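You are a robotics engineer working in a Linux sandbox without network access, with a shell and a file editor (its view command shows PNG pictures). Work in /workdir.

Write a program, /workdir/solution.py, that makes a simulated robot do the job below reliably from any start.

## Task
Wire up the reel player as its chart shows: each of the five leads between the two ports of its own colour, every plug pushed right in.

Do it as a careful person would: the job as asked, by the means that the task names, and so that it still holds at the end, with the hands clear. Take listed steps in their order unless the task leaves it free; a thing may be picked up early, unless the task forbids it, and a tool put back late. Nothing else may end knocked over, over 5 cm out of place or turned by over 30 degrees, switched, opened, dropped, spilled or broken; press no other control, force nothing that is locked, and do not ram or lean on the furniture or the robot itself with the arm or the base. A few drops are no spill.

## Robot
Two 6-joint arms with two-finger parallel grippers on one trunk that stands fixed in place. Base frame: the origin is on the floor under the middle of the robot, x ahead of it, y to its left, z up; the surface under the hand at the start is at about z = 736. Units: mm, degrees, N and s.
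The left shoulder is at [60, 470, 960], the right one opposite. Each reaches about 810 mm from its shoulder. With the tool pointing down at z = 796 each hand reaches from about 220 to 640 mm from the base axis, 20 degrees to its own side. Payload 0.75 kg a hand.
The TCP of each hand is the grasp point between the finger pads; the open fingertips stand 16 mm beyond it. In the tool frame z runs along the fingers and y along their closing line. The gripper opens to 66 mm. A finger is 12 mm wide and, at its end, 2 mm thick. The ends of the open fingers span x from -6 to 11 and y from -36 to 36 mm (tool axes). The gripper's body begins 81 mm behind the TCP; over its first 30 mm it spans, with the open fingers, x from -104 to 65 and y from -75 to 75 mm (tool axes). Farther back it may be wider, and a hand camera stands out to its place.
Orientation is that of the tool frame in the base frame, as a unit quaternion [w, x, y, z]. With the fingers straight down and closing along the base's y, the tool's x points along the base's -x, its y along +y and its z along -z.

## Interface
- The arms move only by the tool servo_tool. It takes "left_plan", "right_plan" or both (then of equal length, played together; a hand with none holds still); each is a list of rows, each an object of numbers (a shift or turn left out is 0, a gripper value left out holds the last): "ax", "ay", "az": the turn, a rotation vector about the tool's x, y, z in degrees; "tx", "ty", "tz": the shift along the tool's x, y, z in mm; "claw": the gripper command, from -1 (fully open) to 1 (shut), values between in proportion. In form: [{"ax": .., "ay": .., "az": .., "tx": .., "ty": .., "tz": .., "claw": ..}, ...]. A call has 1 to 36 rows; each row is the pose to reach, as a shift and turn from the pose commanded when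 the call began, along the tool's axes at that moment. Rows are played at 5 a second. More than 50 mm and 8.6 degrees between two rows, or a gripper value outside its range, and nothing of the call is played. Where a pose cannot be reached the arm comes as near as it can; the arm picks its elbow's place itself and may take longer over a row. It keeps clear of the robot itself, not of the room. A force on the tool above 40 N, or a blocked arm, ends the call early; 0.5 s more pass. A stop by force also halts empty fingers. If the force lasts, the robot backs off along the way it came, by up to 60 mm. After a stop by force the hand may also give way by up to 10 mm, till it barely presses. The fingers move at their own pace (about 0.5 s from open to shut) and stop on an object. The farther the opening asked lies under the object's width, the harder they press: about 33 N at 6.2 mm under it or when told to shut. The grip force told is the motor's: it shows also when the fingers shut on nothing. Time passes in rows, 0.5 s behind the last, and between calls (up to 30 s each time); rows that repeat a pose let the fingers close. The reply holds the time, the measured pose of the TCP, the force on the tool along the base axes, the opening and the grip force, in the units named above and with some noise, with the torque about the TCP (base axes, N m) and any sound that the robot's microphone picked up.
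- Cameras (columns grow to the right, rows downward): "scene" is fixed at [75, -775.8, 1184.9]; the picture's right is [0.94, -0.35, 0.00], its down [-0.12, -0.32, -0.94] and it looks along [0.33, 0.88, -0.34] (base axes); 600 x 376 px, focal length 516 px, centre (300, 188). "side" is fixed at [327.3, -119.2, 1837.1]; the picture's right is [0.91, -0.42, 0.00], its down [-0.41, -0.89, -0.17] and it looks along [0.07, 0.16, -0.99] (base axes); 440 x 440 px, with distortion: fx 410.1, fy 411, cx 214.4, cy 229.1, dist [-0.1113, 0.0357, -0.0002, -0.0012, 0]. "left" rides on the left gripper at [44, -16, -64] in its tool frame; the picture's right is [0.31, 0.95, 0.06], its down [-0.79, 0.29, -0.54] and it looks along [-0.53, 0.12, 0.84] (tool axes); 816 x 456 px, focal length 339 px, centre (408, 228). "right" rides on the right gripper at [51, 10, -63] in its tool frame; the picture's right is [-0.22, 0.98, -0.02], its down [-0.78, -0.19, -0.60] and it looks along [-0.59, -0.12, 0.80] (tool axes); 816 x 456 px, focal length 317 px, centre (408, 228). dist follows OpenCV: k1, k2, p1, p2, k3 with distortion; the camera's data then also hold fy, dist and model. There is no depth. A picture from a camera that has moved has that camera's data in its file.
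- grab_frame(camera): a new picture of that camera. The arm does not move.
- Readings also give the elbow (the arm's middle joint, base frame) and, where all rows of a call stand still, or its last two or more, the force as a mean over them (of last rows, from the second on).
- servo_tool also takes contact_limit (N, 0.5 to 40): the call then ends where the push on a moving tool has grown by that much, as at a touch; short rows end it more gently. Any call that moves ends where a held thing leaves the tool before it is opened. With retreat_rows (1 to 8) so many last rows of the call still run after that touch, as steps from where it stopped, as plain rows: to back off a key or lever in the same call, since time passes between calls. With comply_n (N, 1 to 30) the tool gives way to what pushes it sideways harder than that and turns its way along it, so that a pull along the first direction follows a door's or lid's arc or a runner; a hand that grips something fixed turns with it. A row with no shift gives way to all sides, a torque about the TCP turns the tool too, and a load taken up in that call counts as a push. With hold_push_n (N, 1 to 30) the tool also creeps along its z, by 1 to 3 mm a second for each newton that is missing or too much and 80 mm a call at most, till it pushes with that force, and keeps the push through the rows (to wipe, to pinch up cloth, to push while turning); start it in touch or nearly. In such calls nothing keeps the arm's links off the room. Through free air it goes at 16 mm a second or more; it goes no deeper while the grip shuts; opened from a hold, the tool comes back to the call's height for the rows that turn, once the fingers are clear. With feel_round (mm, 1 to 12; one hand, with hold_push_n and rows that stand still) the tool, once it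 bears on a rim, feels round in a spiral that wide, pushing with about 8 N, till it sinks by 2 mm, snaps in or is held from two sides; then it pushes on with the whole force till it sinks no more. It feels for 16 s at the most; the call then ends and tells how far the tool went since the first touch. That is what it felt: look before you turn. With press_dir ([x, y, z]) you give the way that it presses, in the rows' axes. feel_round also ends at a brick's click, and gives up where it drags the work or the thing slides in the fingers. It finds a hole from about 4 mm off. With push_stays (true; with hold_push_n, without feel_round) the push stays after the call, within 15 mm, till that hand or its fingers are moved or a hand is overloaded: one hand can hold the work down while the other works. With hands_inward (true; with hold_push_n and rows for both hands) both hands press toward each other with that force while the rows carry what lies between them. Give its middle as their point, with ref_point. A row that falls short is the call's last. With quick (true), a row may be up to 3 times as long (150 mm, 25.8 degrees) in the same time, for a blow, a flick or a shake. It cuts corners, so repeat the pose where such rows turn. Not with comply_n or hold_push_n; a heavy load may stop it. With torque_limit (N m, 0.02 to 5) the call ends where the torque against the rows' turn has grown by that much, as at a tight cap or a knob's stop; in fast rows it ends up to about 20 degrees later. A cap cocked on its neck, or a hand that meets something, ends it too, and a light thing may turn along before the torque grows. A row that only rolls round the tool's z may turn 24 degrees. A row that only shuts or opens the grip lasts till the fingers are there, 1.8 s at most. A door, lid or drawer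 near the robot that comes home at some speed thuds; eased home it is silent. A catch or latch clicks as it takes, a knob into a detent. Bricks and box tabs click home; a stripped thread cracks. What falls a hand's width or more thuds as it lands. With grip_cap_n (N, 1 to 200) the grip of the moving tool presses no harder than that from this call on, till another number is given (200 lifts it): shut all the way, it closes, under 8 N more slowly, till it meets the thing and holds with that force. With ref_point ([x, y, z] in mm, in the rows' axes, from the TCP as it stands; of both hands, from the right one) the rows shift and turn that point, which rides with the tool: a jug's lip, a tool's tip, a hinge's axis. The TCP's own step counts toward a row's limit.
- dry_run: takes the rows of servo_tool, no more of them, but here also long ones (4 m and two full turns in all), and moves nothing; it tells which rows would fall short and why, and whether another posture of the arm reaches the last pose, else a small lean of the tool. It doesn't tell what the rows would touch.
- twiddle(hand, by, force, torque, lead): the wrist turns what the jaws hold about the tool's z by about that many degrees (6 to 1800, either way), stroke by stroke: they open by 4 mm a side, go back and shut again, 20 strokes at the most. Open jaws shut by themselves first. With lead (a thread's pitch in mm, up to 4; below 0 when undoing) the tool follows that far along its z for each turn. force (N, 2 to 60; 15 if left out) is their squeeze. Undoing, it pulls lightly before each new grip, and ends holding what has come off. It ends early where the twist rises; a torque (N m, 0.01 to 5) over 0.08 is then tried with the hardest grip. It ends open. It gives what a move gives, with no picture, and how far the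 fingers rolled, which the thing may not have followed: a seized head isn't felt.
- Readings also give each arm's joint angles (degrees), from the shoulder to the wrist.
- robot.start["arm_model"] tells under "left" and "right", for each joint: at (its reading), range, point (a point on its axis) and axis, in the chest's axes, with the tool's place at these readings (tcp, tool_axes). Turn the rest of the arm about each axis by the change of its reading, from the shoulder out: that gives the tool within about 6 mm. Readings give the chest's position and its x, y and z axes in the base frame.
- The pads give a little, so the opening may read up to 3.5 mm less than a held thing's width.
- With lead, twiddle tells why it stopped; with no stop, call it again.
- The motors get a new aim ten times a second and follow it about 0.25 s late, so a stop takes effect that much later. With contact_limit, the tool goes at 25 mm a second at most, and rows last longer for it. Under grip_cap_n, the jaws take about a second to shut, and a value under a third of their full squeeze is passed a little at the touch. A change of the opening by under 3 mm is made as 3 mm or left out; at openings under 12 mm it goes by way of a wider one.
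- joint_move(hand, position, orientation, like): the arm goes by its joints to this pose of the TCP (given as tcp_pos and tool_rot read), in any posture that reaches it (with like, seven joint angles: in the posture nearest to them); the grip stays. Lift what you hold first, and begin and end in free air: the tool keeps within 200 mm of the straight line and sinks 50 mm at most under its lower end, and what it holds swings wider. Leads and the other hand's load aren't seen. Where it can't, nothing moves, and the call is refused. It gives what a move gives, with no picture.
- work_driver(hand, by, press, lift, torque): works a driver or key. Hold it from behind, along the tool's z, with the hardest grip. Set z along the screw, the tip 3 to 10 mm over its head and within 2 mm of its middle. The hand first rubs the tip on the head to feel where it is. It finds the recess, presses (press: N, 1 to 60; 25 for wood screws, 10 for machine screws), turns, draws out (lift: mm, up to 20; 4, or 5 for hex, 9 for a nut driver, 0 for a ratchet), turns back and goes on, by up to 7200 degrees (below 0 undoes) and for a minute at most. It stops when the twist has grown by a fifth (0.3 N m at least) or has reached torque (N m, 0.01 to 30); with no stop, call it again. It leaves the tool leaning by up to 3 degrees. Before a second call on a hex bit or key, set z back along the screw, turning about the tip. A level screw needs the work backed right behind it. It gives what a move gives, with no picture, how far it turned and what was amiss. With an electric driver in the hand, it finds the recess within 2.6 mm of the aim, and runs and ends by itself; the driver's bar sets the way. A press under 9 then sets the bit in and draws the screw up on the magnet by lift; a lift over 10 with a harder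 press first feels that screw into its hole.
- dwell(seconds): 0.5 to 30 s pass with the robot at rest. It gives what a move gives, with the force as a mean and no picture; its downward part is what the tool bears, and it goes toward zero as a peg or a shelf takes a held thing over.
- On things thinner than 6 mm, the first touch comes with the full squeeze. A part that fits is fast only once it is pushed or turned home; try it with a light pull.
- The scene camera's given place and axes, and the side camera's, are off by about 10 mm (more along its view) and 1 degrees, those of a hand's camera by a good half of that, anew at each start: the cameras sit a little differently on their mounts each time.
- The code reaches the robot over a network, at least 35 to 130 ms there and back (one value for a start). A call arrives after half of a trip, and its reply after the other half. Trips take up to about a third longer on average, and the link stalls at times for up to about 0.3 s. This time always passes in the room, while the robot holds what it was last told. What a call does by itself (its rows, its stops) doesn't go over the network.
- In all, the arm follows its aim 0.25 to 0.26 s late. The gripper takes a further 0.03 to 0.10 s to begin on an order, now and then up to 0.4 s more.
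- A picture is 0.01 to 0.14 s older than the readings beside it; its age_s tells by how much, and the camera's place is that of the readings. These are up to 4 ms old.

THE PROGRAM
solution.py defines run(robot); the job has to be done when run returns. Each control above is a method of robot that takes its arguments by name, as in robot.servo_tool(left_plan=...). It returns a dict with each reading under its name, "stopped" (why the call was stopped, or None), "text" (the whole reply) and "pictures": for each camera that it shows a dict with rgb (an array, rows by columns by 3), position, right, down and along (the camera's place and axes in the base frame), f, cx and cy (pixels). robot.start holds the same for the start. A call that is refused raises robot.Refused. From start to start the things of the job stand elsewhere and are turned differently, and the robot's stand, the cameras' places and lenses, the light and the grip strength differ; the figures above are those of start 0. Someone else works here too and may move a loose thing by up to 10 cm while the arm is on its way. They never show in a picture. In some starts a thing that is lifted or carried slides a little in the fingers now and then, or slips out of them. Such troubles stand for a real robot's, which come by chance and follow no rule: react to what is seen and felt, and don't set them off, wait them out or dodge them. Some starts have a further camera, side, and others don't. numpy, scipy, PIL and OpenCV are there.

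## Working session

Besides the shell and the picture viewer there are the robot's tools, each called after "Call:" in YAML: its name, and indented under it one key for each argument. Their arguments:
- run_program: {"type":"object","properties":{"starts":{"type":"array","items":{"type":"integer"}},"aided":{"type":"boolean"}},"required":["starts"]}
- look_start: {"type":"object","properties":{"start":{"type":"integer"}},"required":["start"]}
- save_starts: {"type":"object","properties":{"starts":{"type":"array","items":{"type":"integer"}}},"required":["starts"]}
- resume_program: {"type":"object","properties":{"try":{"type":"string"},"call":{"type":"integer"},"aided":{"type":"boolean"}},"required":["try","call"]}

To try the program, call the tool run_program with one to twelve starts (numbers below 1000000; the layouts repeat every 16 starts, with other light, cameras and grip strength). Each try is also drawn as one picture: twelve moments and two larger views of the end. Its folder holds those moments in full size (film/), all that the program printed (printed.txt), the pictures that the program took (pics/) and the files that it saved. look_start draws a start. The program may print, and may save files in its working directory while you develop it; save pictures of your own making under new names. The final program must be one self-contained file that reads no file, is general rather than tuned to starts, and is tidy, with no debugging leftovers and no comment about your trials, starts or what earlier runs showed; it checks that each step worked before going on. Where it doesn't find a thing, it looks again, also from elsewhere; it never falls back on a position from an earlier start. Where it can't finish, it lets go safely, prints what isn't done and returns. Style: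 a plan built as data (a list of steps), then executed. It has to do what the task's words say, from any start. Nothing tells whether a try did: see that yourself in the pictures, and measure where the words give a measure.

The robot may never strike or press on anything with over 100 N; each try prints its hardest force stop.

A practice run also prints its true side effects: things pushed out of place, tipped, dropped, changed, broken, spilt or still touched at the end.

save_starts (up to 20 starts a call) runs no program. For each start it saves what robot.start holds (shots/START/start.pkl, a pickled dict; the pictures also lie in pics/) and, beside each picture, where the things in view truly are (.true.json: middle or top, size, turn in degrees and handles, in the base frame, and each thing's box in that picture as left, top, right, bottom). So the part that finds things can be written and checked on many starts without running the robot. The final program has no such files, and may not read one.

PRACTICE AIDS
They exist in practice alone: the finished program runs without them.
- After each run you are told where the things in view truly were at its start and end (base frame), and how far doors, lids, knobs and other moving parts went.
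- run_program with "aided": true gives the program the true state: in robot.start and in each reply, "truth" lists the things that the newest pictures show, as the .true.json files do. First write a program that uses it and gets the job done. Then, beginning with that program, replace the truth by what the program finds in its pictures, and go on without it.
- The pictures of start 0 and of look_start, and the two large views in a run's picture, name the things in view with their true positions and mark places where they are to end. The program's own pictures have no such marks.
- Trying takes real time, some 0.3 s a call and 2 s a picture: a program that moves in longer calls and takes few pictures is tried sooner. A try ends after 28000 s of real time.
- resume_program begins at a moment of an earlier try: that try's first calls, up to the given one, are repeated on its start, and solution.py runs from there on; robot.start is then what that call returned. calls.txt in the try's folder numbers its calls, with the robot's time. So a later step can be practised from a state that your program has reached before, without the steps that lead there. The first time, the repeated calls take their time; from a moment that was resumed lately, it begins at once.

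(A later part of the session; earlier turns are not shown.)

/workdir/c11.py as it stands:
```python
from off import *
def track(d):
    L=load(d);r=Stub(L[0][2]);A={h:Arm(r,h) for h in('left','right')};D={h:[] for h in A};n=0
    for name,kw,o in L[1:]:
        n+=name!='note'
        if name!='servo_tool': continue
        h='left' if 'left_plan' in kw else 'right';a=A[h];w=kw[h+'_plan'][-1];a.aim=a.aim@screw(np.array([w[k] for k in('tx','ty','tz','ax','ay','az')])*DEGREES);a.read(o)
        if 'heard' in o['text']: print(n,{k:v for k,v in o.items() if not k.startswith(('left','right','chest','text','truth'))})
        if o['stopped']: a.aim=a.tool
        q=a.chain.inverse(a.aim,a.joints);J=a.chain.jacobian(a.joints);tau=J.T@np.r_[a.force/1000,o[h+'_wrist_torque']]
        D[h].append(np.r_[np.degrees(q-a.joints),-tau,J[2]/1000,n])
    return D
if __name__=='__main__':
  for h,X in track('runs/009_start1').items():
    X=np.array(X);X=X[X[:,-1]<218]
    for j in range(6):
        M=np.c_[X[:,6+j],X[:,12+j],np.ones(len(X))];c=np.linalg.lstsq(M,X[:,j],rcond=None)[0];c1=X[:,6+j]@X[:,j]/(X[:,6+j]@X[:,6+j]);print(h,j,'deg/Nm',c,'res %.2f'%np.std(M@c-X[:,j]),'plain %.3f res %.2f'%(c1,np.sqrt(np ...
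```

```bash
cd /workdir && sed -i "/if 'heard' in o/d" c11.py && cat > c12.py <<'EOF'
from c11 import *
D=track('runs/010_start1');im=np.full((2*270,6*270,3),255,'u1')
for r,h in enumerate(D):
    X=np.array(D[h]);d=np.diff(X,axis=0);near=abs(d[:,12:18]).max(1)<.006
    for j in range(6):
        m=near&(abs(d[:,j])>.8);o=(135+270*j,135+270*r);cv2.line(im,(o[0]-120,o[1]),(o[0]+120,o[1]),(200,200,200));cv2.line(im,(o[0],o[1]-120),(o[0],o[1]+120),(200,200,200))
        for a,b in zip(d[near,j],d[near,6+j]): cv2.circle(im,(int(o[0]+np.clip(a,-4,4)*30),int(o[1]-np.clip(b,-8,8)*15)),1,(150,0,0),-1)
        print(h,j,m.sum(),'deg/Nm %.2f'%(d[m,j]@d[m,j]/(d[m,j]@d[m,6+j])))
cv2.imwrite('v/m.png',im)
EOF
OPENBLAS_NUM_THREADS=1 python3 c12.py; awk '/^\[(63[5-9]|64|65[0-2]|70[5-9]|71[0-9]|90[5-9]|91[0-9]|92[01]|12(1[5-9]|2[0-9]|3[01]))[0-9]? /' runs/010_start1/dbg.txt | sed 's/ [0-9]*s\]/]/; s/\.0\([] ]\)/\1/g; s/  */ /g' | cut -c1-80
```

```text
left 0 14 deg/Nm 0.79
left 1 187 deg/Nm 0.95
left 2 128 deg/Nm 0.24
left 3 29 deg/Nm 3.86
left 4 22 deg/Nm 0.47
left 5 41 deg/Nm -313.19
right 0 12 deg/Nm 1.00
right 1 51 deg/Nm 0.67
right 2 18 deg/Nm 0.19
right 3 9 deg/Nm 1.19
right 4 4 deg/Nm 0.27
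right 5 8 deg/Nm -15.81
[637] held [-1 -0 0.6 0.5 -0.8 0.8] 0.71 0.69
[638] -2.5 None [-1.9 -1.1 0.8] [-0.3 0.1] [-7 8 4] 
[640] -2.5 None [-2.6 -1.4 0.6] [0.1 -0.3] [-6 9 3] 
[642] -2.5 None [-3.3 0.2 1.1] [-0.1 -0] [-6 8 3] 
[643] 4.5 0 [2.5 -0.2 0.6] [-0.1 0] [-9 11 4] 
[644] 5 4 [5 -0.1 0.6] [0.2 -0.2] [-10 9 3] 
[645] 7.5 5 [6.6 -0.1 0.8] [0.3 -0.4] [-13 11 5] 
[646] 9.1 6 [6.8 -0.2 0.7] [0.3 -0.3] [-11 8 4] 
[647] 9.3 10 [7.8 -0.5 0.6] [0.4 -0.5] [-16 12 4] 
[648] 10.3 14 [10 -0.2 0.7] [0.6 -0.3] [-17 10 4] 
[649] 12.5 15 [12.2 -0.2 0.7] [0.2 -0.2] [-17 10 2] snap
[650] 14.2 12 [12.3 -0.3 0.7] [0.4 -0.4] [-18 14 6] 
[652] held [-1.6 -0.1 0.9 0.4 -0.5 0.3] 0.87 0.69
[652] HOME white left 30 push 16 [-1.8 -0.5 1.1 0.4 -0.2 0.2]
[706] held [0.1 -0.1 -0.5 -0.2 -1.5 0.1] 0.96 0.80
[707] -2.5 None [-2.5 -0.5 0.8] [-0.2 -0.2] [-10 -10 3] 
[708] 4.5 0 [3 -0.2 -0.3] [-0.2 -0.1] [-11 -11 3] 
[709] 5.5 4 [4.7 -0.1 -0.3] [-0.1 -0.5] [-14 -12 2] 
[710] 7.2 5 [7.1 -0.5 -0.5] [-0.2 -0.5] [-11 -8 3] 
[711] 9.6 6 [8.7 0 -0.2] [-0.2 -0.5] [-17 -14 3] 
[712] 11.2 7 [9.1 -0.1 -0.2] [-0.2 -0.6] [-16 -11 4] 
[713] 11.6 11 [9.9 -0.4 -0.3] [-0.3 -0.5] [-19 -12 4] 
[714] 12.4 15 [10.7 -0.4 -0.2] [-0.4 -0.6] [-19 -10 2] 
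[715] 13.2 19 [12.6 -0.7 -0.1] [-0.1 -0.3] [-20 -9 2] 
[716] 15.1 20 [14.6 -0.6 -0.3] [0 -0.4] [-26 -14 2] snap
[717] 16.6 17 [14.7 -0.6 -0.2] [-0.1 -0.6] [-27 -16 3] 
[719] held [-0.1 -0.1 -0.5 -0.2 -1.4 -0.1] 0.95 0.80
[719] HOME red right 35 push 21 [1 -0.6 -0.1 -0.2 -0.6 -0]
[906] held [0.4 -0.2 -0.3 0.3 2 -2.3] 0.79 0.82
[910] held [0.3 -0.1 -0.2 0.4 2.2 -3.3] 0.86 0.83
[911] -2.5 None [-3 -0.7 0.1] [-0.1 0.2] [-11 -5 2] 
[912] 4.5 0 [2.3 -0.2 -0.8] [-0.1 -0.3] [-15 -6 3] 
[913] 4.8 4 [3.6 -0.2 -0.8] [-0 -0.3] [-18 -6 3] 
[914] 6.1 5 [3.9 -0.2 -0.8] [0.1 -0.4] [-19 -7 4] 
[915] 6.4 9 [4 -0.3 -0.7] [0.1 -0.4] [-20 -6 4] 
[916] 6.5 13 [5 -0.3 -0.8] [0.1 -0.6] [-24 -8 0] 
[917] 7.5 17 [6 -0.6 -0.8] [-0.2 -0.8] [-27 -6 2] 
[918] 8.5 21 [6.6 -0.2 -0.8] [-0.2 -0.8] [-33 -8 -0] 
[919] 9.1 25 [7 -0.3 -0.8] [-0.2 -0.8] [-32 -8 1] 
[920] 9.5 29 [8 -0.6 -0.8] [-0.2 -0.9] [-34 -8 -2] 
[921] SETBACK stopped in row 1 (right hand): the force on the tool passed its li
[1215] held [0.7 -0.2 -0.4 -0.8 0.6 2.6] 0.85 0.80
[1219] held [0.8 -0.2 -0.2 -0.6 1.5 1.7] 0.82 0.80
[1220] -2.5 None [-4.1 0.3 -0.2] [-0.1 -0] [-10 -3 3] 
[1221] 4.5 0 [3.7 -0.2 -0.5] [-0.1 -0.2] [-11 -2 3] 
[1222] 6.2 4 [4.9 -0.3 -0.6] [0.2 -0.2] [-14 -3 4] 
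[1223] 7.4 5 [7 -0.1 -0.4] [0.1 -0.3] [-14 -4 2] 
[1224] 9.5 6 [8.5 -0.3 -0.6] [-0.1 -0.4] [-10 -1 3] 
[1225] 11 7 [8.5 -0.3 -0.6] [-0.2 -0.4] [-19 -4 2] 
[1226] 11 11 [8.7 -0.4 -0.5] [-0.2 -0.5] [-20 -3 -0] 
[1227] 11.2 15 [8.7 -0.4 -0.5] [-0.3 -0.6] [-17 -1 -2] 
[1228] 11.2 19 [8.8 -0.4 -0.4] [-0.3 -0.6] [-21 -3 -5] 
[1229] 11.3 23 [9.1 -0.4 -0.1] [-0.3 -0.6] [-25 -4 -10] 
[1230] 11.6 27 [9.2 -0.5 0] [-0.3 -0.6] [-25 -1 -9] 
[1231] 11.7 31 [9.4 -0.5 0.2] [-0.3 -0.6] [-25 -0 -11] 
[1231] SETBACK the plug does not click
```

View /workdir/v/m.png

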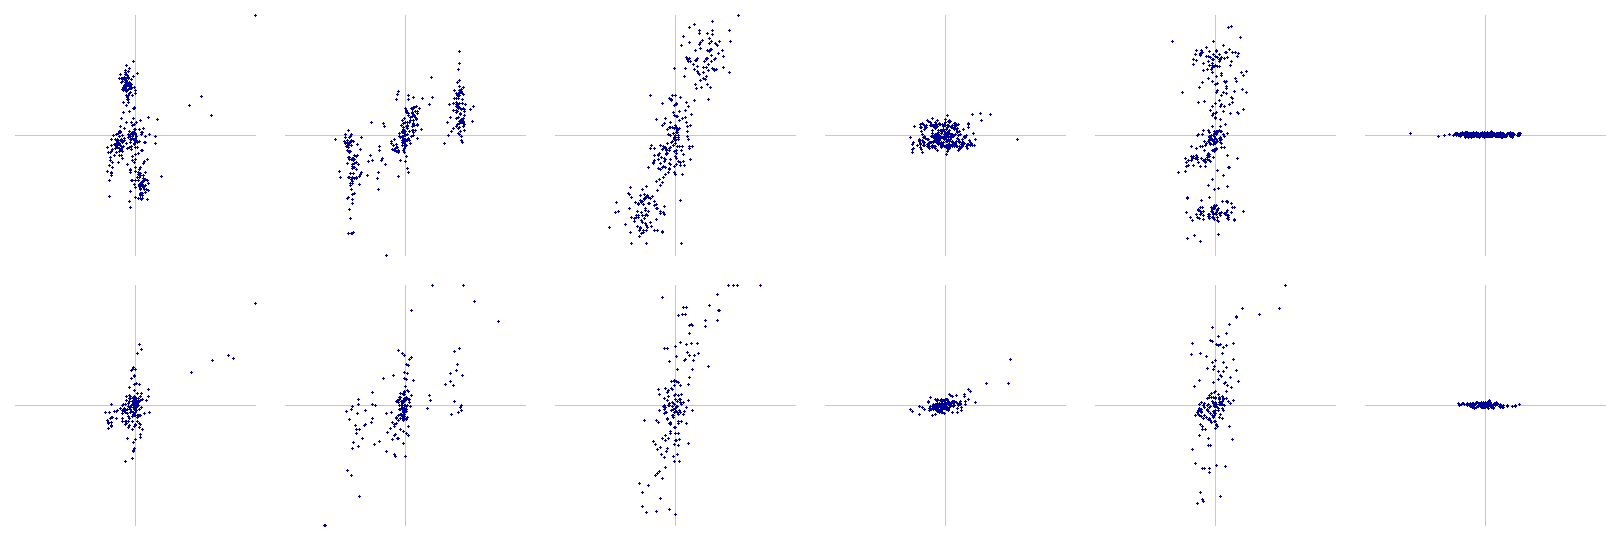

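```bash
cd /workdir && ls && wc -l src/* && cat build.py && cat dev/rec.py
```

```text
_lib.py
b3.py
base.py
build.py
c1.py
c10.py
c11.py
c12.py
c13.py
c2.py
c3.py
c4.py
c5.py
c6.py
c7.py
c8.py
c9.py
dev
kin.py
mont.py
off.py
old
pics
runs
shots
show.py
solution.py
src
start0
v
  137 src/10_geometry.py
   72 src/20_pictures.py
   63 src/25_fingers.py
  105 src/30_ports.py
   80 src/35_calibration.py
  169 src/40_plugs.py
   86 src/45_spotting.py
  111 src/50_arm.py
  186 src/60_handling.py
  186 src/70_job.py
 1195 total
"""build.py -> clean solution.py; build.py dev [extra...] -> with #DBG lines and logging"""
import glob,sys,re
def source(debug=True):
    s='\n\n'.join(open(f).read().rstrip('\n')+'\n' for f in sorted(glob.glob('/workdir/src/*.py')))
    return s if debug else ''.join(l for l in s.splitlines(True) if '#DBG' not in l)
if __name__=='__main__':
    a=sys.argv[1:]
    open('/workdir/solution.py','w').write(source(bool(a))+''.join('\n\n'+open(f'/workdir/dev/{x}.py').read() for x in (['rec']+[x for x in a if x!='dev'] if a else [])))
import pickle, time
np.set_printoptions(precision=2,suppress=True,linewidth=200)
class Rec:
    def __init__(s,robot):
        global REC
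        REC=s;s._r=robot;s.start=robot.start;s.Refused=robot.Refused;s.f=open('log.pkl','wb');s.t=open('dbg.txt','w');s.n=0;s.time=0;s.put('start',{},robot.start)
    def put(s,name,kw,o):
        s.time=o.get('time_s',s.time)
        o=dict(o);o['pictures']={c:{k:v for k,v in p.items() if k!='rgb'} for c,p in o.get('pictures',{}).items()}
        pickle.dump((name,kw,o),s.f);s.f.flush()
    def note(s,**kw): pickle.dump(('note',kw,{}),s.f);s.f.flush()
    def __getattr__(s,name):
        def call(**kw):
            o=getattr(s._r,name)(**kw);s.n+=1;s.put(name,kw,o);return o
        return call
def dbg(*a):
    print(f'[{REC.n} {REC.time:.0f}s]',*a,file=REC.t,flush=True)
def six(F): return np.r_[F[:3,3],angles(F)]
np.set_printoptions(formatter={'float':lambda x:'%.1f'%x},legacy='1.25')
```

```bash
cd /workdir && cat src/10_geometry.py src/20_pictures.py src/25_fingers.py
```

```text
import copy
import itertools
from dataclasses import dataclass, field

import cv2
import numpy as np
from scipy import ndimage
from scipy.optimize import least_squares
from scipy.spatial import ConvexHull
from scipy.spatial.transform import Rotation

# ---------------------------------------------------------------- geometry
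# Poses are 4 x 4 matrices in millimetres; joint angles are in radians.


def pose(place=(0, 0, 0), yaw=0.0, pitch=0.0, roll=0.0):
    """A pose from a place and angles in degrees; a positive pitch raises its x axis."""
    result = np.eye(4)
    result[:3, :3] = Rotation.from_euler("ZYX", [yaw, -pitch, roll], degrees=True).as_matrix()
    result[:3, 3] = place
    return result


def angles(frame):
    """Yaw, pitch and roll of a pose, as pose() takes them."""
    return Rotation.from_matrix(frame[:3, :3]).as_euler("ZYX", degrees=True) * [1, -1, 1]


FINGERS_DOWN = np.diag([-1.0, 1.0, -1.0, 1.0])


def tool_pose(place, yaw=0.0, pitch=0.0, roll=0.0):
    """The tool with its fingers down; a positive pitch points them ahead."""
    return pose(place, yaw, pitch, roll) @ FINGERS_DOWN


def screw(step):
    """The pose made of a shift and a rotation vector."""
    result = np.eye(4)
    result[:3, :3] = cv2.Rodrigues(np.array(step[3:], float))[0]
    result[:3, 3] = step[:3]
    return result


def unscrew(frame):
    return np.r_[frame[:3, 3], Rotation.from_matrix(frame[:3, :3]).as_rotvec()]


def between(first, second):
    """The second pose, seen from the first."""
    return np.linalg.solve(first, second)


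def carry(frame, points):
    return np.asarray(points) @ frame[:3, :3].T + frame[:3, 3]


def within(frame, points):
    return (np.asarray(points) - frame[:3, 3]) @ frame[:3, :3]


def raised(frame, height):
    return pose((0, 0, height)) @ frame


def unit(vectors):
    return vectors / (np.linalg.norm(vectors, axis=-1, keepdims=True) + 1e-12)


def softened(errors, tolerance):
    """Errors in a form whose squares grow only slowly beyond the tolerance, so that outliers don't rule a fit."""
    return np.sign(errors) * tolerance * np.sqrt(np.log1p((errors / tolerance) ** 2))


def pose_from_axes(place, axes):
    left, _, right = np.linalg.svd(np.transpose(axes))
    result = pose(place)
    result[:3, :3] = left @ right
    return result


def straight_line(start, end, spacing=12.0):
    """Poses on the straight way from start to end, without the start."""
    step = unscrew(between(start, end))
    count = 1 + int(max(np.linalg.norm(step[:3]), 300 * np.linalg.norm(step[3:])) / spacing)
    return [start @ screw(step * k / count) for k in range(1, count + 1)]


class Chain:
    """The kinematics of one arm."""

    def __init__(self, model, chest):
        self.moving = [k for k, (low, high) in enumerate(model["range"]) if high > low]
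        self.zero = np.radians(model["at"])[self.moving]
        self.limits = np.radians(model["range"])[self.moving]
        self.points = np.array(model["point"])[self.moving] + chest
        self.axes = unit(np.array(model["axis"])[self.moving])
        self.tool = pose_from_axes(np.add(model["tcp"], chest), model["tool_axes"])
        self.root = np.eye(4)
        self.hinges = np.zeros((6, 4, 4))
        self.hinges[:, :3, :3] = np.cross(np.eye(3), self.axes[:, None])
        self.hinges[:, :3, 3] = np.cross(self.points, self.axes)

    def corrected(self, correction):
        """The chain with offsets on its six readings, and with a shift and turn of its tool and of its shoulder."""
        chain = copy.copy(self)
        chain.zero, chain.tool = self.zero - correction[:6], self.tool @ screw(correction[6:12])
        chain.root = pose(self.points[0]) @ screw(correction[12:]) @ pose(-self.points[0])
        return chain

    def links(self, joints):
        turn = (joints - self.zero)[..., None, None]
        steps = np.eye(4) + np.sin(turn) * self.hinges + (1 - np.cos(turn)) * (self.hinges @ self.hinges)
        return list(itertools.accumulate(np.moveaxis(steps, -3, 0), np.matmul, initial=self.root))[1:]

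    def forward(self, joints):
        return self.links(joints)[-1] @ self.tool

    def jacobian(self, joints):
        links = self.links(joints)
        tcp = carry(links[-1], self.tool[:3, 3])
        axes = np.array([link[:3, :3] @ axis for link, axis in zip(links, self.axes)])
        arms = np.array([tcp - carry(link, point) for link, point in zip(links, self.points)])
        return np.hstack([np.cross(axes, arms), axes]).T

    def inverse(self, goal, joints):
        """The joints near the given ones that reach the goal, with elbow and wrist bent down, or None."""
        joints = joints.copy()
        for _ in range(60):
            tool = self.forward(joints)
            error = (unscrew(between(tool, goal)).reshape(2, 3) @ tool[:3, :3].T).ravel()
            step = np.linalg.lstsq(self.jacobian(joints), error, rcond=None)[0]
            joints += step / max(1.0, abs(step).max() / 0.4)
            joints[[2, 4]] = np.maximum(joints[[2, 4]], 0.03)
            if abs(step).max() < 1e-4:
                return joints if np.all((joints > self.limits[:, 0]) & (joints < self.limits[:, 1])) else None
        return None
# ---------------------------------------------------------------- pictures


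def told_camera(picture):
    return pose_from_axes(picture["position"], [picture["right"], picture["down"], picture["along"]])


class View:
    """A picture of a hand camera, with the arm's joints and opening at that moment."""

    def __init__(self, arm, picture):
        self.arm, self.opening = arm, arm.opening
        self.rgb = np.asarray(picture["rgb"])
        self.focal = picture["f"]
        self.centre = np.array([picture["cx"], picture["cy"]]) - 0.5
        exact = arm.chain.inverse(told_camera(picture) @ np.linalg.inv(arm.told_mount), arm.joints)
        self.joints = arm.joints if exact is None else exact

    @property
    def tool(self):
        return self.arm.model.forward(self.joints)

    @property
    def camera(self):
        return self.tool @ self.arm.mount

    def pixels(self, points):
        """Where points, given in the camera's own frame, lie in the picture."""
        return self.centre + self.focal * points[..., :2] / np.maximum(points[..., 2:], 1.0)

    def rays(self, pixels):
        return unit(np.insert((pixels - self.centre) / self.focal, 2, 1.0, axis=-1))

    def shows(self, pixels, margin=3):
        return np.all((pixels > margin) & (pixels < np.array(self.rgb.shape[1::-1]) - 1 - margin), axis=-1)


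def blurred(image, width):
    return cv2.GaussianBlur(image.astype(np.float32), (0, 0), width)


def sample(image, pixels):
    if image.ndim == 3:
        return np.stack([sample(image[..., k], pixels) for k in range(image.shape[2])], axis=-1)
    return ndimage.map_coordinates(image, [pixels[..., 1], pixels[..., 0]], np.float32, order=1, mode="nearest")


def outline(corners, spacing=3.0):
    """Points along the convex hull of pixels: their shares of each corner, and their outward normals."""
    hull = cv2.convexHull(corners.astype(np.float32), returnPoints=False).ravel()
    sides = corners[np.roll(hull, -1)] - corners[hull]
    ends = np.r_[0, np.cumsum(np.linalg.norm(sides, axis=1) + 1e-9)]
    count = int(np.clip(ends[-1] / spacing, 8, 400))
    marks = (np.arange(count) + 0.5) * ends[-1] / count
    side = np.searchsorted(ends, marks) - 1
    part = ((marks - ends[side]) / np.diff(ends)[side])[:, None]
    pick = np.eye(len(corners))
    return (1 - part) * pick[hull[side]] + part * pick[np.roll(hull, -1)[side]], unit(sides[side, ::-1] * [1, -1])


def find_edges(image, pixels, normals, reach, either=0.0):
    """How far along each normal the clearest near rise lies, and its strength; a fall counts by the share either."""
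    marks = np.arange(-reach - 1, reach + 1.1, 0.5)
    profile = sample(image, pixels[:, None] + marks[:, None] * normals[:, None])
    rise = profile[:, 2:] - profile[:, :-2]
    rise = np.maximum(rise, -either * rise)
    before, middle, after = rise[:, :-2], rise[:, 1:-1], rise[:, 2:]
    marks = marks[2:-2]
    peaks = np.where((middle >= before) & (middle > after), np.maximum(middle, 0), 0)
    best = np.arange(len(pixels)), np.argmax(peaks * np.exp(-(marks / reach) ** 2), axis=1)
    bend = np.minimum(before - 2 * middle + after, -1e-6)[best]
    return marks[best[1]] + np.clip(0.25 * (before - after)[best] / bend, -0.25, 0.25), peaks[best]
# ---------------------------------------------------------------- the fingers in the picture

FINGER_MIDDLE, FINGER_END, FINGER_HALF_WIDTH = 3.6, 16.0, 5.0
FINGER = np.array([(FINGER_MIDDLE + sign * x, y, z) for sign in (1, -1) for x, y, z in (
    (FINGER_HALF_WIDTH, 0, FINGER_END), (FINGER_HALF_WIDTH, 1.6, FINGER_END), (21.7, 4.55, -30), (13.6, 22.7, -30))])
FINGER_FACES = np.unique(ConvexHull(FINGER).equations.round(3), axis=0)
FINGER_FACES = FINGER_FACES[FINGER_FACES[:, 2] > -0.9]  # left open toward the hand


def fingers(opening):
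    """The corners of both fingers' ends in the tool frame."""
    return [(FINGER + [0, opening / 2, 0]) * [1, side, 1] for side in (1, -1)]


def behind_fingers(view, points, margin=0.0):
    """Which points, given in the tool frame, the fingers hide from the camera."""
    hidden = np.zeros(points.shape[:-1], bool)
    for side in (1, -1):
        eye, far = ((place * [1, side, 1] - [0, view.opening / 2, 0]) @ FINGER_FACES[:, :3].T
                    + FINGER_FACES[:, 3] - margin for place in (view.arm.mount[:3, 3], points))
        crossing = eye / (eye - far + 1e-9)
        hidden |= np.where(far < eye, crossing, 0).max(axis=-1) < np.where(far >= eye, crossing, 1).min(axis=-1)
    return hidden


def finger_outlines(view, mount):
    points, normals = [], []
    for finger in fingers(view.opening):
        shares, outward = outline(view.pixels(within(mount, finger)))
        along = shares @ FINGER
        near_tip = (along[:, 1] < 9) & (along[:, 2] > -15)
        points.append(shares[near_tip] @ finger)
        normals.append(outward[near_tip])
    return np.vstack(points), np.vstack(normals)


def locate_camera(views, told_mount):
    """The camera's pose on the tool, from the dark fingers at several openings; None if they don't fit."""
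    greys = [blurred(view.rgb.mean(axis=2), 0.7) for view in views]
    shifts = np.array(list(itertools.product(np.arange(-15, 16, 1.5), np.arange(-15, 16, 1.5), np.arange(-27, 28, 3))))
    contrast = 0
    for view, grey in zip(views, greys):
        points, normals = finger_outlines(view, told_mount)
        pixels = view.pixels(within(told_mount, points[::3]) - shifts[:, None])
        soft = blurred(np.clip(grey, 40, 110), 2.0)
        contrast += (sample(soft, pixels + 4 * normals[::3]) - sample(soft, pixels - 4 * normals[::3])).mean(axis=1)
    change = np.r_[shifts[contrast.argmax()], 0, 0, 0]
    for reach in (8, 4, 2, 2):
        mount, seen = told_mount @ screw(change), []
        for view, grey in zip(views, greys):
            points, normals = finger_outlines(view, mount)
            pixels = view.pixels(within(mount, points))
            shift, strength = find_edges(grey, pixels, normals, reach)
            seen.append(np.c_[points, normals, pixels + shift[:, None] * normals][strength > 10])
        points, normals, edges = np.split(np.vstack(seen), [3, 5], axis=1)

        def misfit(change):
            pixels = views[0].pixels(within(told_mount @ screw(change), points))
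            return np.r_[((pixels - edges) * normals).sum(axis=1), change / [10, 10, 15, 0.01, 0.01, 0.01]]

        fit = least_squares(misfit, change, loss="cauchy", f_scale=reach / 4, x_scale="jac")
        change = fit.x
    return told_mount @ screw(change) if np.sum(abs(fit.fun) < 0.5) > 50 * len(views) else None
```

```bash
cd /workdir && cat src/50_arm.py src/60_handling.py
```

```text
# ---------------------------------------------------------------- arms

FULL_OPENING = 66.0
SAG = np.radians([0, -0.35, 0, 0, 0, 0])  # by how much a joint's aim has to lead it against the arm's weight,
STICK = np.radians([0.17, 0.7, 0.4, 0.25, 0.3, 0.25])  # against its friction,
GIVE = np.radians([0.5, 0.25, 0.2, 0.5, 0.4, 0.5]) / 1000  # and for each N mm of further load


class Setback(Exception):
    """A step did not work out."""


class Arm:
    """One arm. Poses given to it and told by it are true ones: the readings, corrected by its calibration."""

    def __init__(self, robot, name):
        self.robot, self.name = robot, name
        self.side = 1 if name == "left" else -1
        self.model = self.chain = Chain(robot.start["arm_model"][name], np.array(robot.start["chest position"]))
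        self.correction = np.zeros(len(CORRECTION_SPREAD))
        self.mount = self.told_mount = between(self.chain.tool, told_camera(robot.start["pictures"][name]))
        self.tint = np.ones(3, np.float32)
        self.read(robot.start)
        self.start_afresh()

    def read(self, reply):
        w, x, y, z = reply[self.name + "_tool_rot"]
        told = pose_from_axes(reply[self.name + "_tcp_pos"], Rotation.from_quat([x, y, z, w]).as_matrix().T)
        rounded = np.radians(reply[self.name + "_joint angles"])[self.chain.moving]
        exact = self.chain.inverse(told, rounded)
        self.joints = rounded if exact is None else exact
        self.opening = reply[self.name + "_width"]
        self.force = np.array(reply[self.name + "_ft_force"])
        self.heard = reply.get("heard") or ""
        self.reply = reply #DBG

    def start_afresh(self):
        self.aim, self.goal, self.heading = self.chain.forward(self.joints), self.joints, np.zeros(6)

    @property
    def tool(self):
        return self.model.forward(self.joints)

    def mirrored(self, x, y, z, yaw=0, pitch=0, roll=0):
        """A pose that is given for the left arm, for this one."""
        return tool_pose((x, self.side * y, z), self.side * yaw, pitch, self.side * roll)

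    def look(self):
        self.read(self.robot.dwell(seconds=0.5))
        return View(self, self.robot.grab_frame(camera=self.name)["pictures"][self.name])

    def play(self, aims, opening=None):
        for first in range(0, len(aims), 36):
            rows = []
            for aim in aims[first:first + 36]:
                step = unscrew(between(self.aim, aim)) / DEGREES
                rows.append(dict(zip(("tx", "ty", "tz", "ax", "ay", "az"), step.round(4).tolist())))
                if opening is not None:
                    rows[-1]["claw"] = float(1 - 2 * opening / FULL_OPENING)
            try:
                reply = self.robot.servo_tool(**{self.name + "_plan": rows})
            except self.robot.Refused as refusal:
                raise Setback(f"a move was refused: {refusal}") from refusal
            self.aim = aim
            self.read(reply)
            if reply["stopped"] or "out of reach" in reply["text"]:
                self.start_afresh()
                raise Setback(reply["stopped"] or "a pose was out of reach")

    def set_fingers(self, opening):
        self.play([self.aim] * 4, opening)

    def follow(self, path, opening=None, force=None):
        """Leads the soft joints along a path. In touch, force is the push to end with; in free air it is None."""
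        aims, last = [self.aim], self.joints if force is None else self.goal
        for joints in path:
            self.heading = np.clip(self.heading + (joints - last) / np.radians(0.06), -1, 1)
            self.goal = last = joints
            load = 0 if force is None else force @ self.model.jacobian(joints)[:3]
            aims += straight_line(aims[-1], self.chain.forward(joints + SAG + STICK * self.heading + GIVE * load), 40)
        self.play(aims[1:], opening)
        if force is None:
            self.aim = self.aim @ screw(0.4 * unscrew(between(self.chain.forward(self.goal), self.chain.forward(self.joints))))

    def reach(self, goal, joints):
        joints = self.model.inverse(goal, joints)
        if joints is None:
            raise Setback("a pose is out of reach")
        return joints

    def ease(self, goal):
        """By how many degrees the arm keeps from a stretched elbow and from a straight or rolled-over wrist."""
        joints = self.model.inverse(goal, self.chain.zero)
        if joints is None:
            return -np.inf
        elbow, roll, wrist = np.degrees(joints[2:5])
        return min(elbow - 28, (100 - abs(roll)) / 2, wrist - 10)

    def swing(self, goal, opening=None):
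        """Goes to the goal through free air, with all joints turning evenly."""
        end = self.reach(goal, self.chain.zero)
        count = 2 + int(abs(end - self.goal).max() / np.radians(4))
        parts = (1 - np.cos(np.linspace(0, np.pi, count + 1)[1:, None])) / 2
        self.follow(self.goal + parts * (end - self.goal), opening)

    def move(self, goal, opening=None, pace=15.0, force=None):
        """Goes straight to the goal, by pace millimetres a row."""
        path = [self.goal]
        for frame in straight_line(self.model.forward(self.goal), goal, pace):
            path.append(self.reach(frame, path[-1]))
        self.follow(path[1:], opening, force)
# ---------------------------------------------------------------- handling a plug

PARKED = (330, 330, 1000)
CRUISE = 105.0  # height of the fingertips over the table on the way,
CARRY = 66.0  # and of a carried plug
TIP_CLEARANCE = 1.3
FINGERTIP = np.array([FINGER_MIDDLE, 0, FINGER_END])
MOST_PUSH = 34.0


def level(frame):
    return pose(frame[:3, 3], angles(frame)[0])


@dataclass
class Hand:
    """An arm at work on one kind of plug, with its fingers at one pitch."""
    arm: Arm
    kind: PlugKind
    pitch: float
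    table: float
    held: np.ndarray = None  # the plug in the tool's frame

    @property
    def grip(self):
        """The tool in the frame of a plug that it takes off the table."""
        height = TIP_CLEARANCE - self.kind.height / 2 + FINGER_HALF_WIDTH * np.sin(np.radians(self.pitch))
        return tool_pose((-13, 0, height), pitch=self.pitch) @ pose(-FINGERTIP)

    def ease(self, *frames):
        return min(self.arm.ease(level(frame) @ self.grip) for frame in frames)

    def at_height(self, tool, height):
        return raised(tool, self.table + height - carry(tool, FINGERTIP)[2])

    def rise(self, height=CRUISE):
        if carry(self.arm.tool, FINGERTIP)[2] < self.table + height - 10:
            self.arm.move(self.at_height(self.arm.model.forward(self.arm.goal), height))

    def go_over(self, tool, height=CRUISE, opening=None):
        self.rise(height)
        self.arm.swing(self.at_height(tool, height), opening)

    def measure_port(self, port, scale):
        """The port's frame, seen from close by with the empty hand turned as it will be for plugging."""
        stands = [port.frame @ pose(shift) @ self.grip for shift in ((-22, 18, 34), (-22, -18, 34), (-10, 0, 24))]
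        self.go_over(stands[0], opening=FULL_OPENING)
        sightings = []
        for stand in stands:
            self.arm.move(stand)
            sightings += [seen for seen in sight_ports(self.arm.look())
                          if np.linalg.norm(seen.place - port.frame[:3, 3]) < 15]
        frame = refined_frame(port, sightings, scale) if sightings else port.frame
        dbg(' port', len(sightings), within(port.frame, frame[:3, 3])) #DBG
        return frame

    def measure_plug(self, frame):
        """Looks at a loose plug from close by, from above and from both sides; gives its frame and the pictures."""
        self.go_over(level(frame) @ pose((-30, 0, 0)) @ self.grip, opening=FULL_OPENING)
        views = []
        for side, height, lean in ((0, 60, max(self.pitch - 25, 0)), (16, 36, self.pitch), (-16, 30, self.pitch)):
            for pitch in np.linspace(lean, self.pitch, 4):
                back = height * np.tan(np.radians(min(pitch + 8, 42)))
                stand = level(frame) @ pose((-back, side, height), pitch=pitch - self.pitch) @ self.grip
                if self.arm.ease(stand) > 0:
                    break
            self.arm.swing(stand)
            views.append(self.arm.look())
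            match = self.kind.fit(views, frame, (2.5, 2.5, 1.5, 10, 3, 4))
            dbg(' plug', six(between(frame, match.frame)), '%.2f %.2f' % (match.support, match.visible)) #DBG
            if not self.kind.believes(match):
                raise Setback("the plug is no longer where it was")
            frame = match.frame
        return frame, views

    def lower(self, goal, opening=None):
        """Brings the fingertips down to the goal, taking a new run at it where they land too far off."""
        self.arm.move(raised(goal, 14), opening, pace=8)
        self.arm.move(raised(goal, 5), pace=3)
        for attempt in range(4):
            if attempt:
                self.arm.move(raised(goal, 6))
            self.arm.move(goal, pace=2)
            error = carry(self.arm.tool, FINGERTIP) - carry(goal, FINGERTIP)
            if np.linalg.norm(error / [2.5, 2.5, 0.8]) < 1 + attempt / 3:
                break
        dbg(' lower', attempt, error) #DBG

    def pick(self, frame):
        frame, _ = self.measure_plug(frame)
        goal = level(frame) @ self.grip
        self.lower(goal, self.kind.width + 15)
        match = self.kind.fit([self.arm.look()], frame, (1.0, 1.0, 0.5, 10, 2, 2))
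        dbg(' astride', six(between(frame, match.frame)), '%.2f' % match.support) #DBG
        if not self.kind.believes(match) or np.linalg.norm(match.frame[:3, 3] - frame[:3, 3]) > 4:
            raise Setback("the plug is not between the fingers")
        self.arm.set_fingers(0)
        lying = self.grip @ between(self.arm.tool, match.frame)
        self.held = between(self.grip, pose(lying[:3, 3] * [1, 0, 1], *angles(lying) * [0, 1, self.kind.round]))
        dbg(' shut', self.arm.opening, six(self.grip @ self.held)) #DBG
        self.check_hold()
        self.arm.move(raised(goal, 15), pace=5)
        self.rise(CARRY)

    def check_hold(self):
        if abs(self.arm.opening + 1 - self.kind.width) > 3.5:
            raise Setback("the fingers don't hold the plug's body")

    def measure_hold(self):
        """Sees how the plug sits in the fingers now."""
        self.check_hold()
        view = self.arm.look()
        spreads = np.array([[1.5, 0.3, 1.0, 2, 3, 0.7], [5, 0.3, 3, 2, 10, 0.7]]) + [0, 0, 0, 10 * self.kind.round, 0, 0]
        match = max((self.kind.fit([view], self.held, spread, held=True) for spread in spreads), key=lambda m: m.support)
        dbg(' held', six(self.grip @ match.frame), '%.2f %.2f' % (match.support, match.visible)) #DBG
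        if match.support > 0.5:
            self.held = match.frame

    def holding(self, frame):
        """The tool's pose that brings the held plug into this frame; a round one may stay rolled."""
        roll = angles(self.grip @ self.held)[2] if self.kind.round else 0
        return frame @ pose(roll=roll) @ np.linalg.inv(self.held)

    def tip(self, socket):
        return within(socket, carry(self.arm.tool @ self.held, (self.kind.tip, 0, 0)))

    def bring_tip(self, socket, depth, across, pace=2.5, push=None):
        goal = self.holding(socket @ pose((depth - self.kind.tip, *across)))
        self.arm.move(goal, pace=pace, force=None if push is None else push * socket[:3, 0])
        if depth > -4: dbg('   %.1f' % depth, push, self.tip(socket), angles(between(socket, self.arm.tool @ self.held))[:2], (self.arm.force @ socket[:3, :3]).round(), self.arm.heard) #DBG
        return self.tip(socket)

    def find_hole(self, socket):
        """Pokes at the likeliest place, and after a miss at the next likeliest, till the tip goes in."""
        places = np.mgrid[-4:4.1:0.2, -4:4.1:0.2].reshape(2, -1).T
        odds = (1 + ((places / [1.0, 1.4]) ** 2).sum(axis=1)) ** -2.0
        across = np.zeros(2)
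        for _ in range(14):
            for attempt in range(3):
                self.bring_tip(socket, -9, across, pace=4)
                if attempt == 0:
                    self.measure_hold()
                if np.linalg.norm(self.bring_tip(socket, -2.5, across)[1:] - across) < 0.8:
                    break
            tip = self.bring_tip(socket, 4.5, across, pace=1.5, push=0)
            if -0.8 < tip[0] < 2:
                tip = self.bring_tip(socket, tip[0] + 3, tip[1:], push=6)
            if tip[0] >= 2:
                return tip
            odds *= 1 - 0.8 * np.exp(-((places - tip[1:]) ** 2).sum(axis=1) / 0.8)
            across = places[odds.argmax()]
        raise Setback("the plug does not go into the port")

    def press_home(self, socket, tip):
        """Pushes along the port's axis, harder where the plug sticks, till it clicks."""
        push, across = 4.0, tip[1:] / 2
        while "snap" not in self.arm.heard:
            if push > MOST_PUSH:
                raise Setback("the plug does not click")
            depth = tip[0]
            tip = self.bring_tip(socket, depth + 2.5, across, push=push)
            across = across - 0.3 * (tip[1:] - across) * [0, 1]
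            push += 4 if tip[0] < depth + 1 else 1
        self.bring_tip(socket, tip[0] + 2, across, push=push - 4)
        self.measure_hold() #DBG
        dbg(' HOME', self.kind.colour, self.arm.name, self.pitch, 'push', push, six(between(socket, self.arm.tool @ self.held))) #DBG

    def insert(self, socket):
        self.go_over(self.holding(socket @ pose((-self.kind.tip - 22, 0, 0))), CARRY)
        self.measure_hold()
        self.bring_tip(socket, -16, (0, 0), pace=6)
        self.press_home(socket, self.find_hole(socket))
        self.let_go()

    def let_go(self):
        """Eases off, opens the fingers a little and lifts them clear."""
        self.arm.goal, self.arm.heading = self.arm.joints, np.zeros(6)
        self.arm.follow([self.arm.goal] * 2, force=np.zeros(3))
        self.arm.set_fingers(self.kind.width + 14)
        self.held = None
        self.arm.move(pose((-6, 0, 26)) @ self.arm.tool, pace=6)

    def lay_down(self, frame):
        self.go_over(level(frame) @ self.grip, CARRY)
        self.lower(raised(level(frame) @ self.grip, 1.5))
        self.let_go()
```

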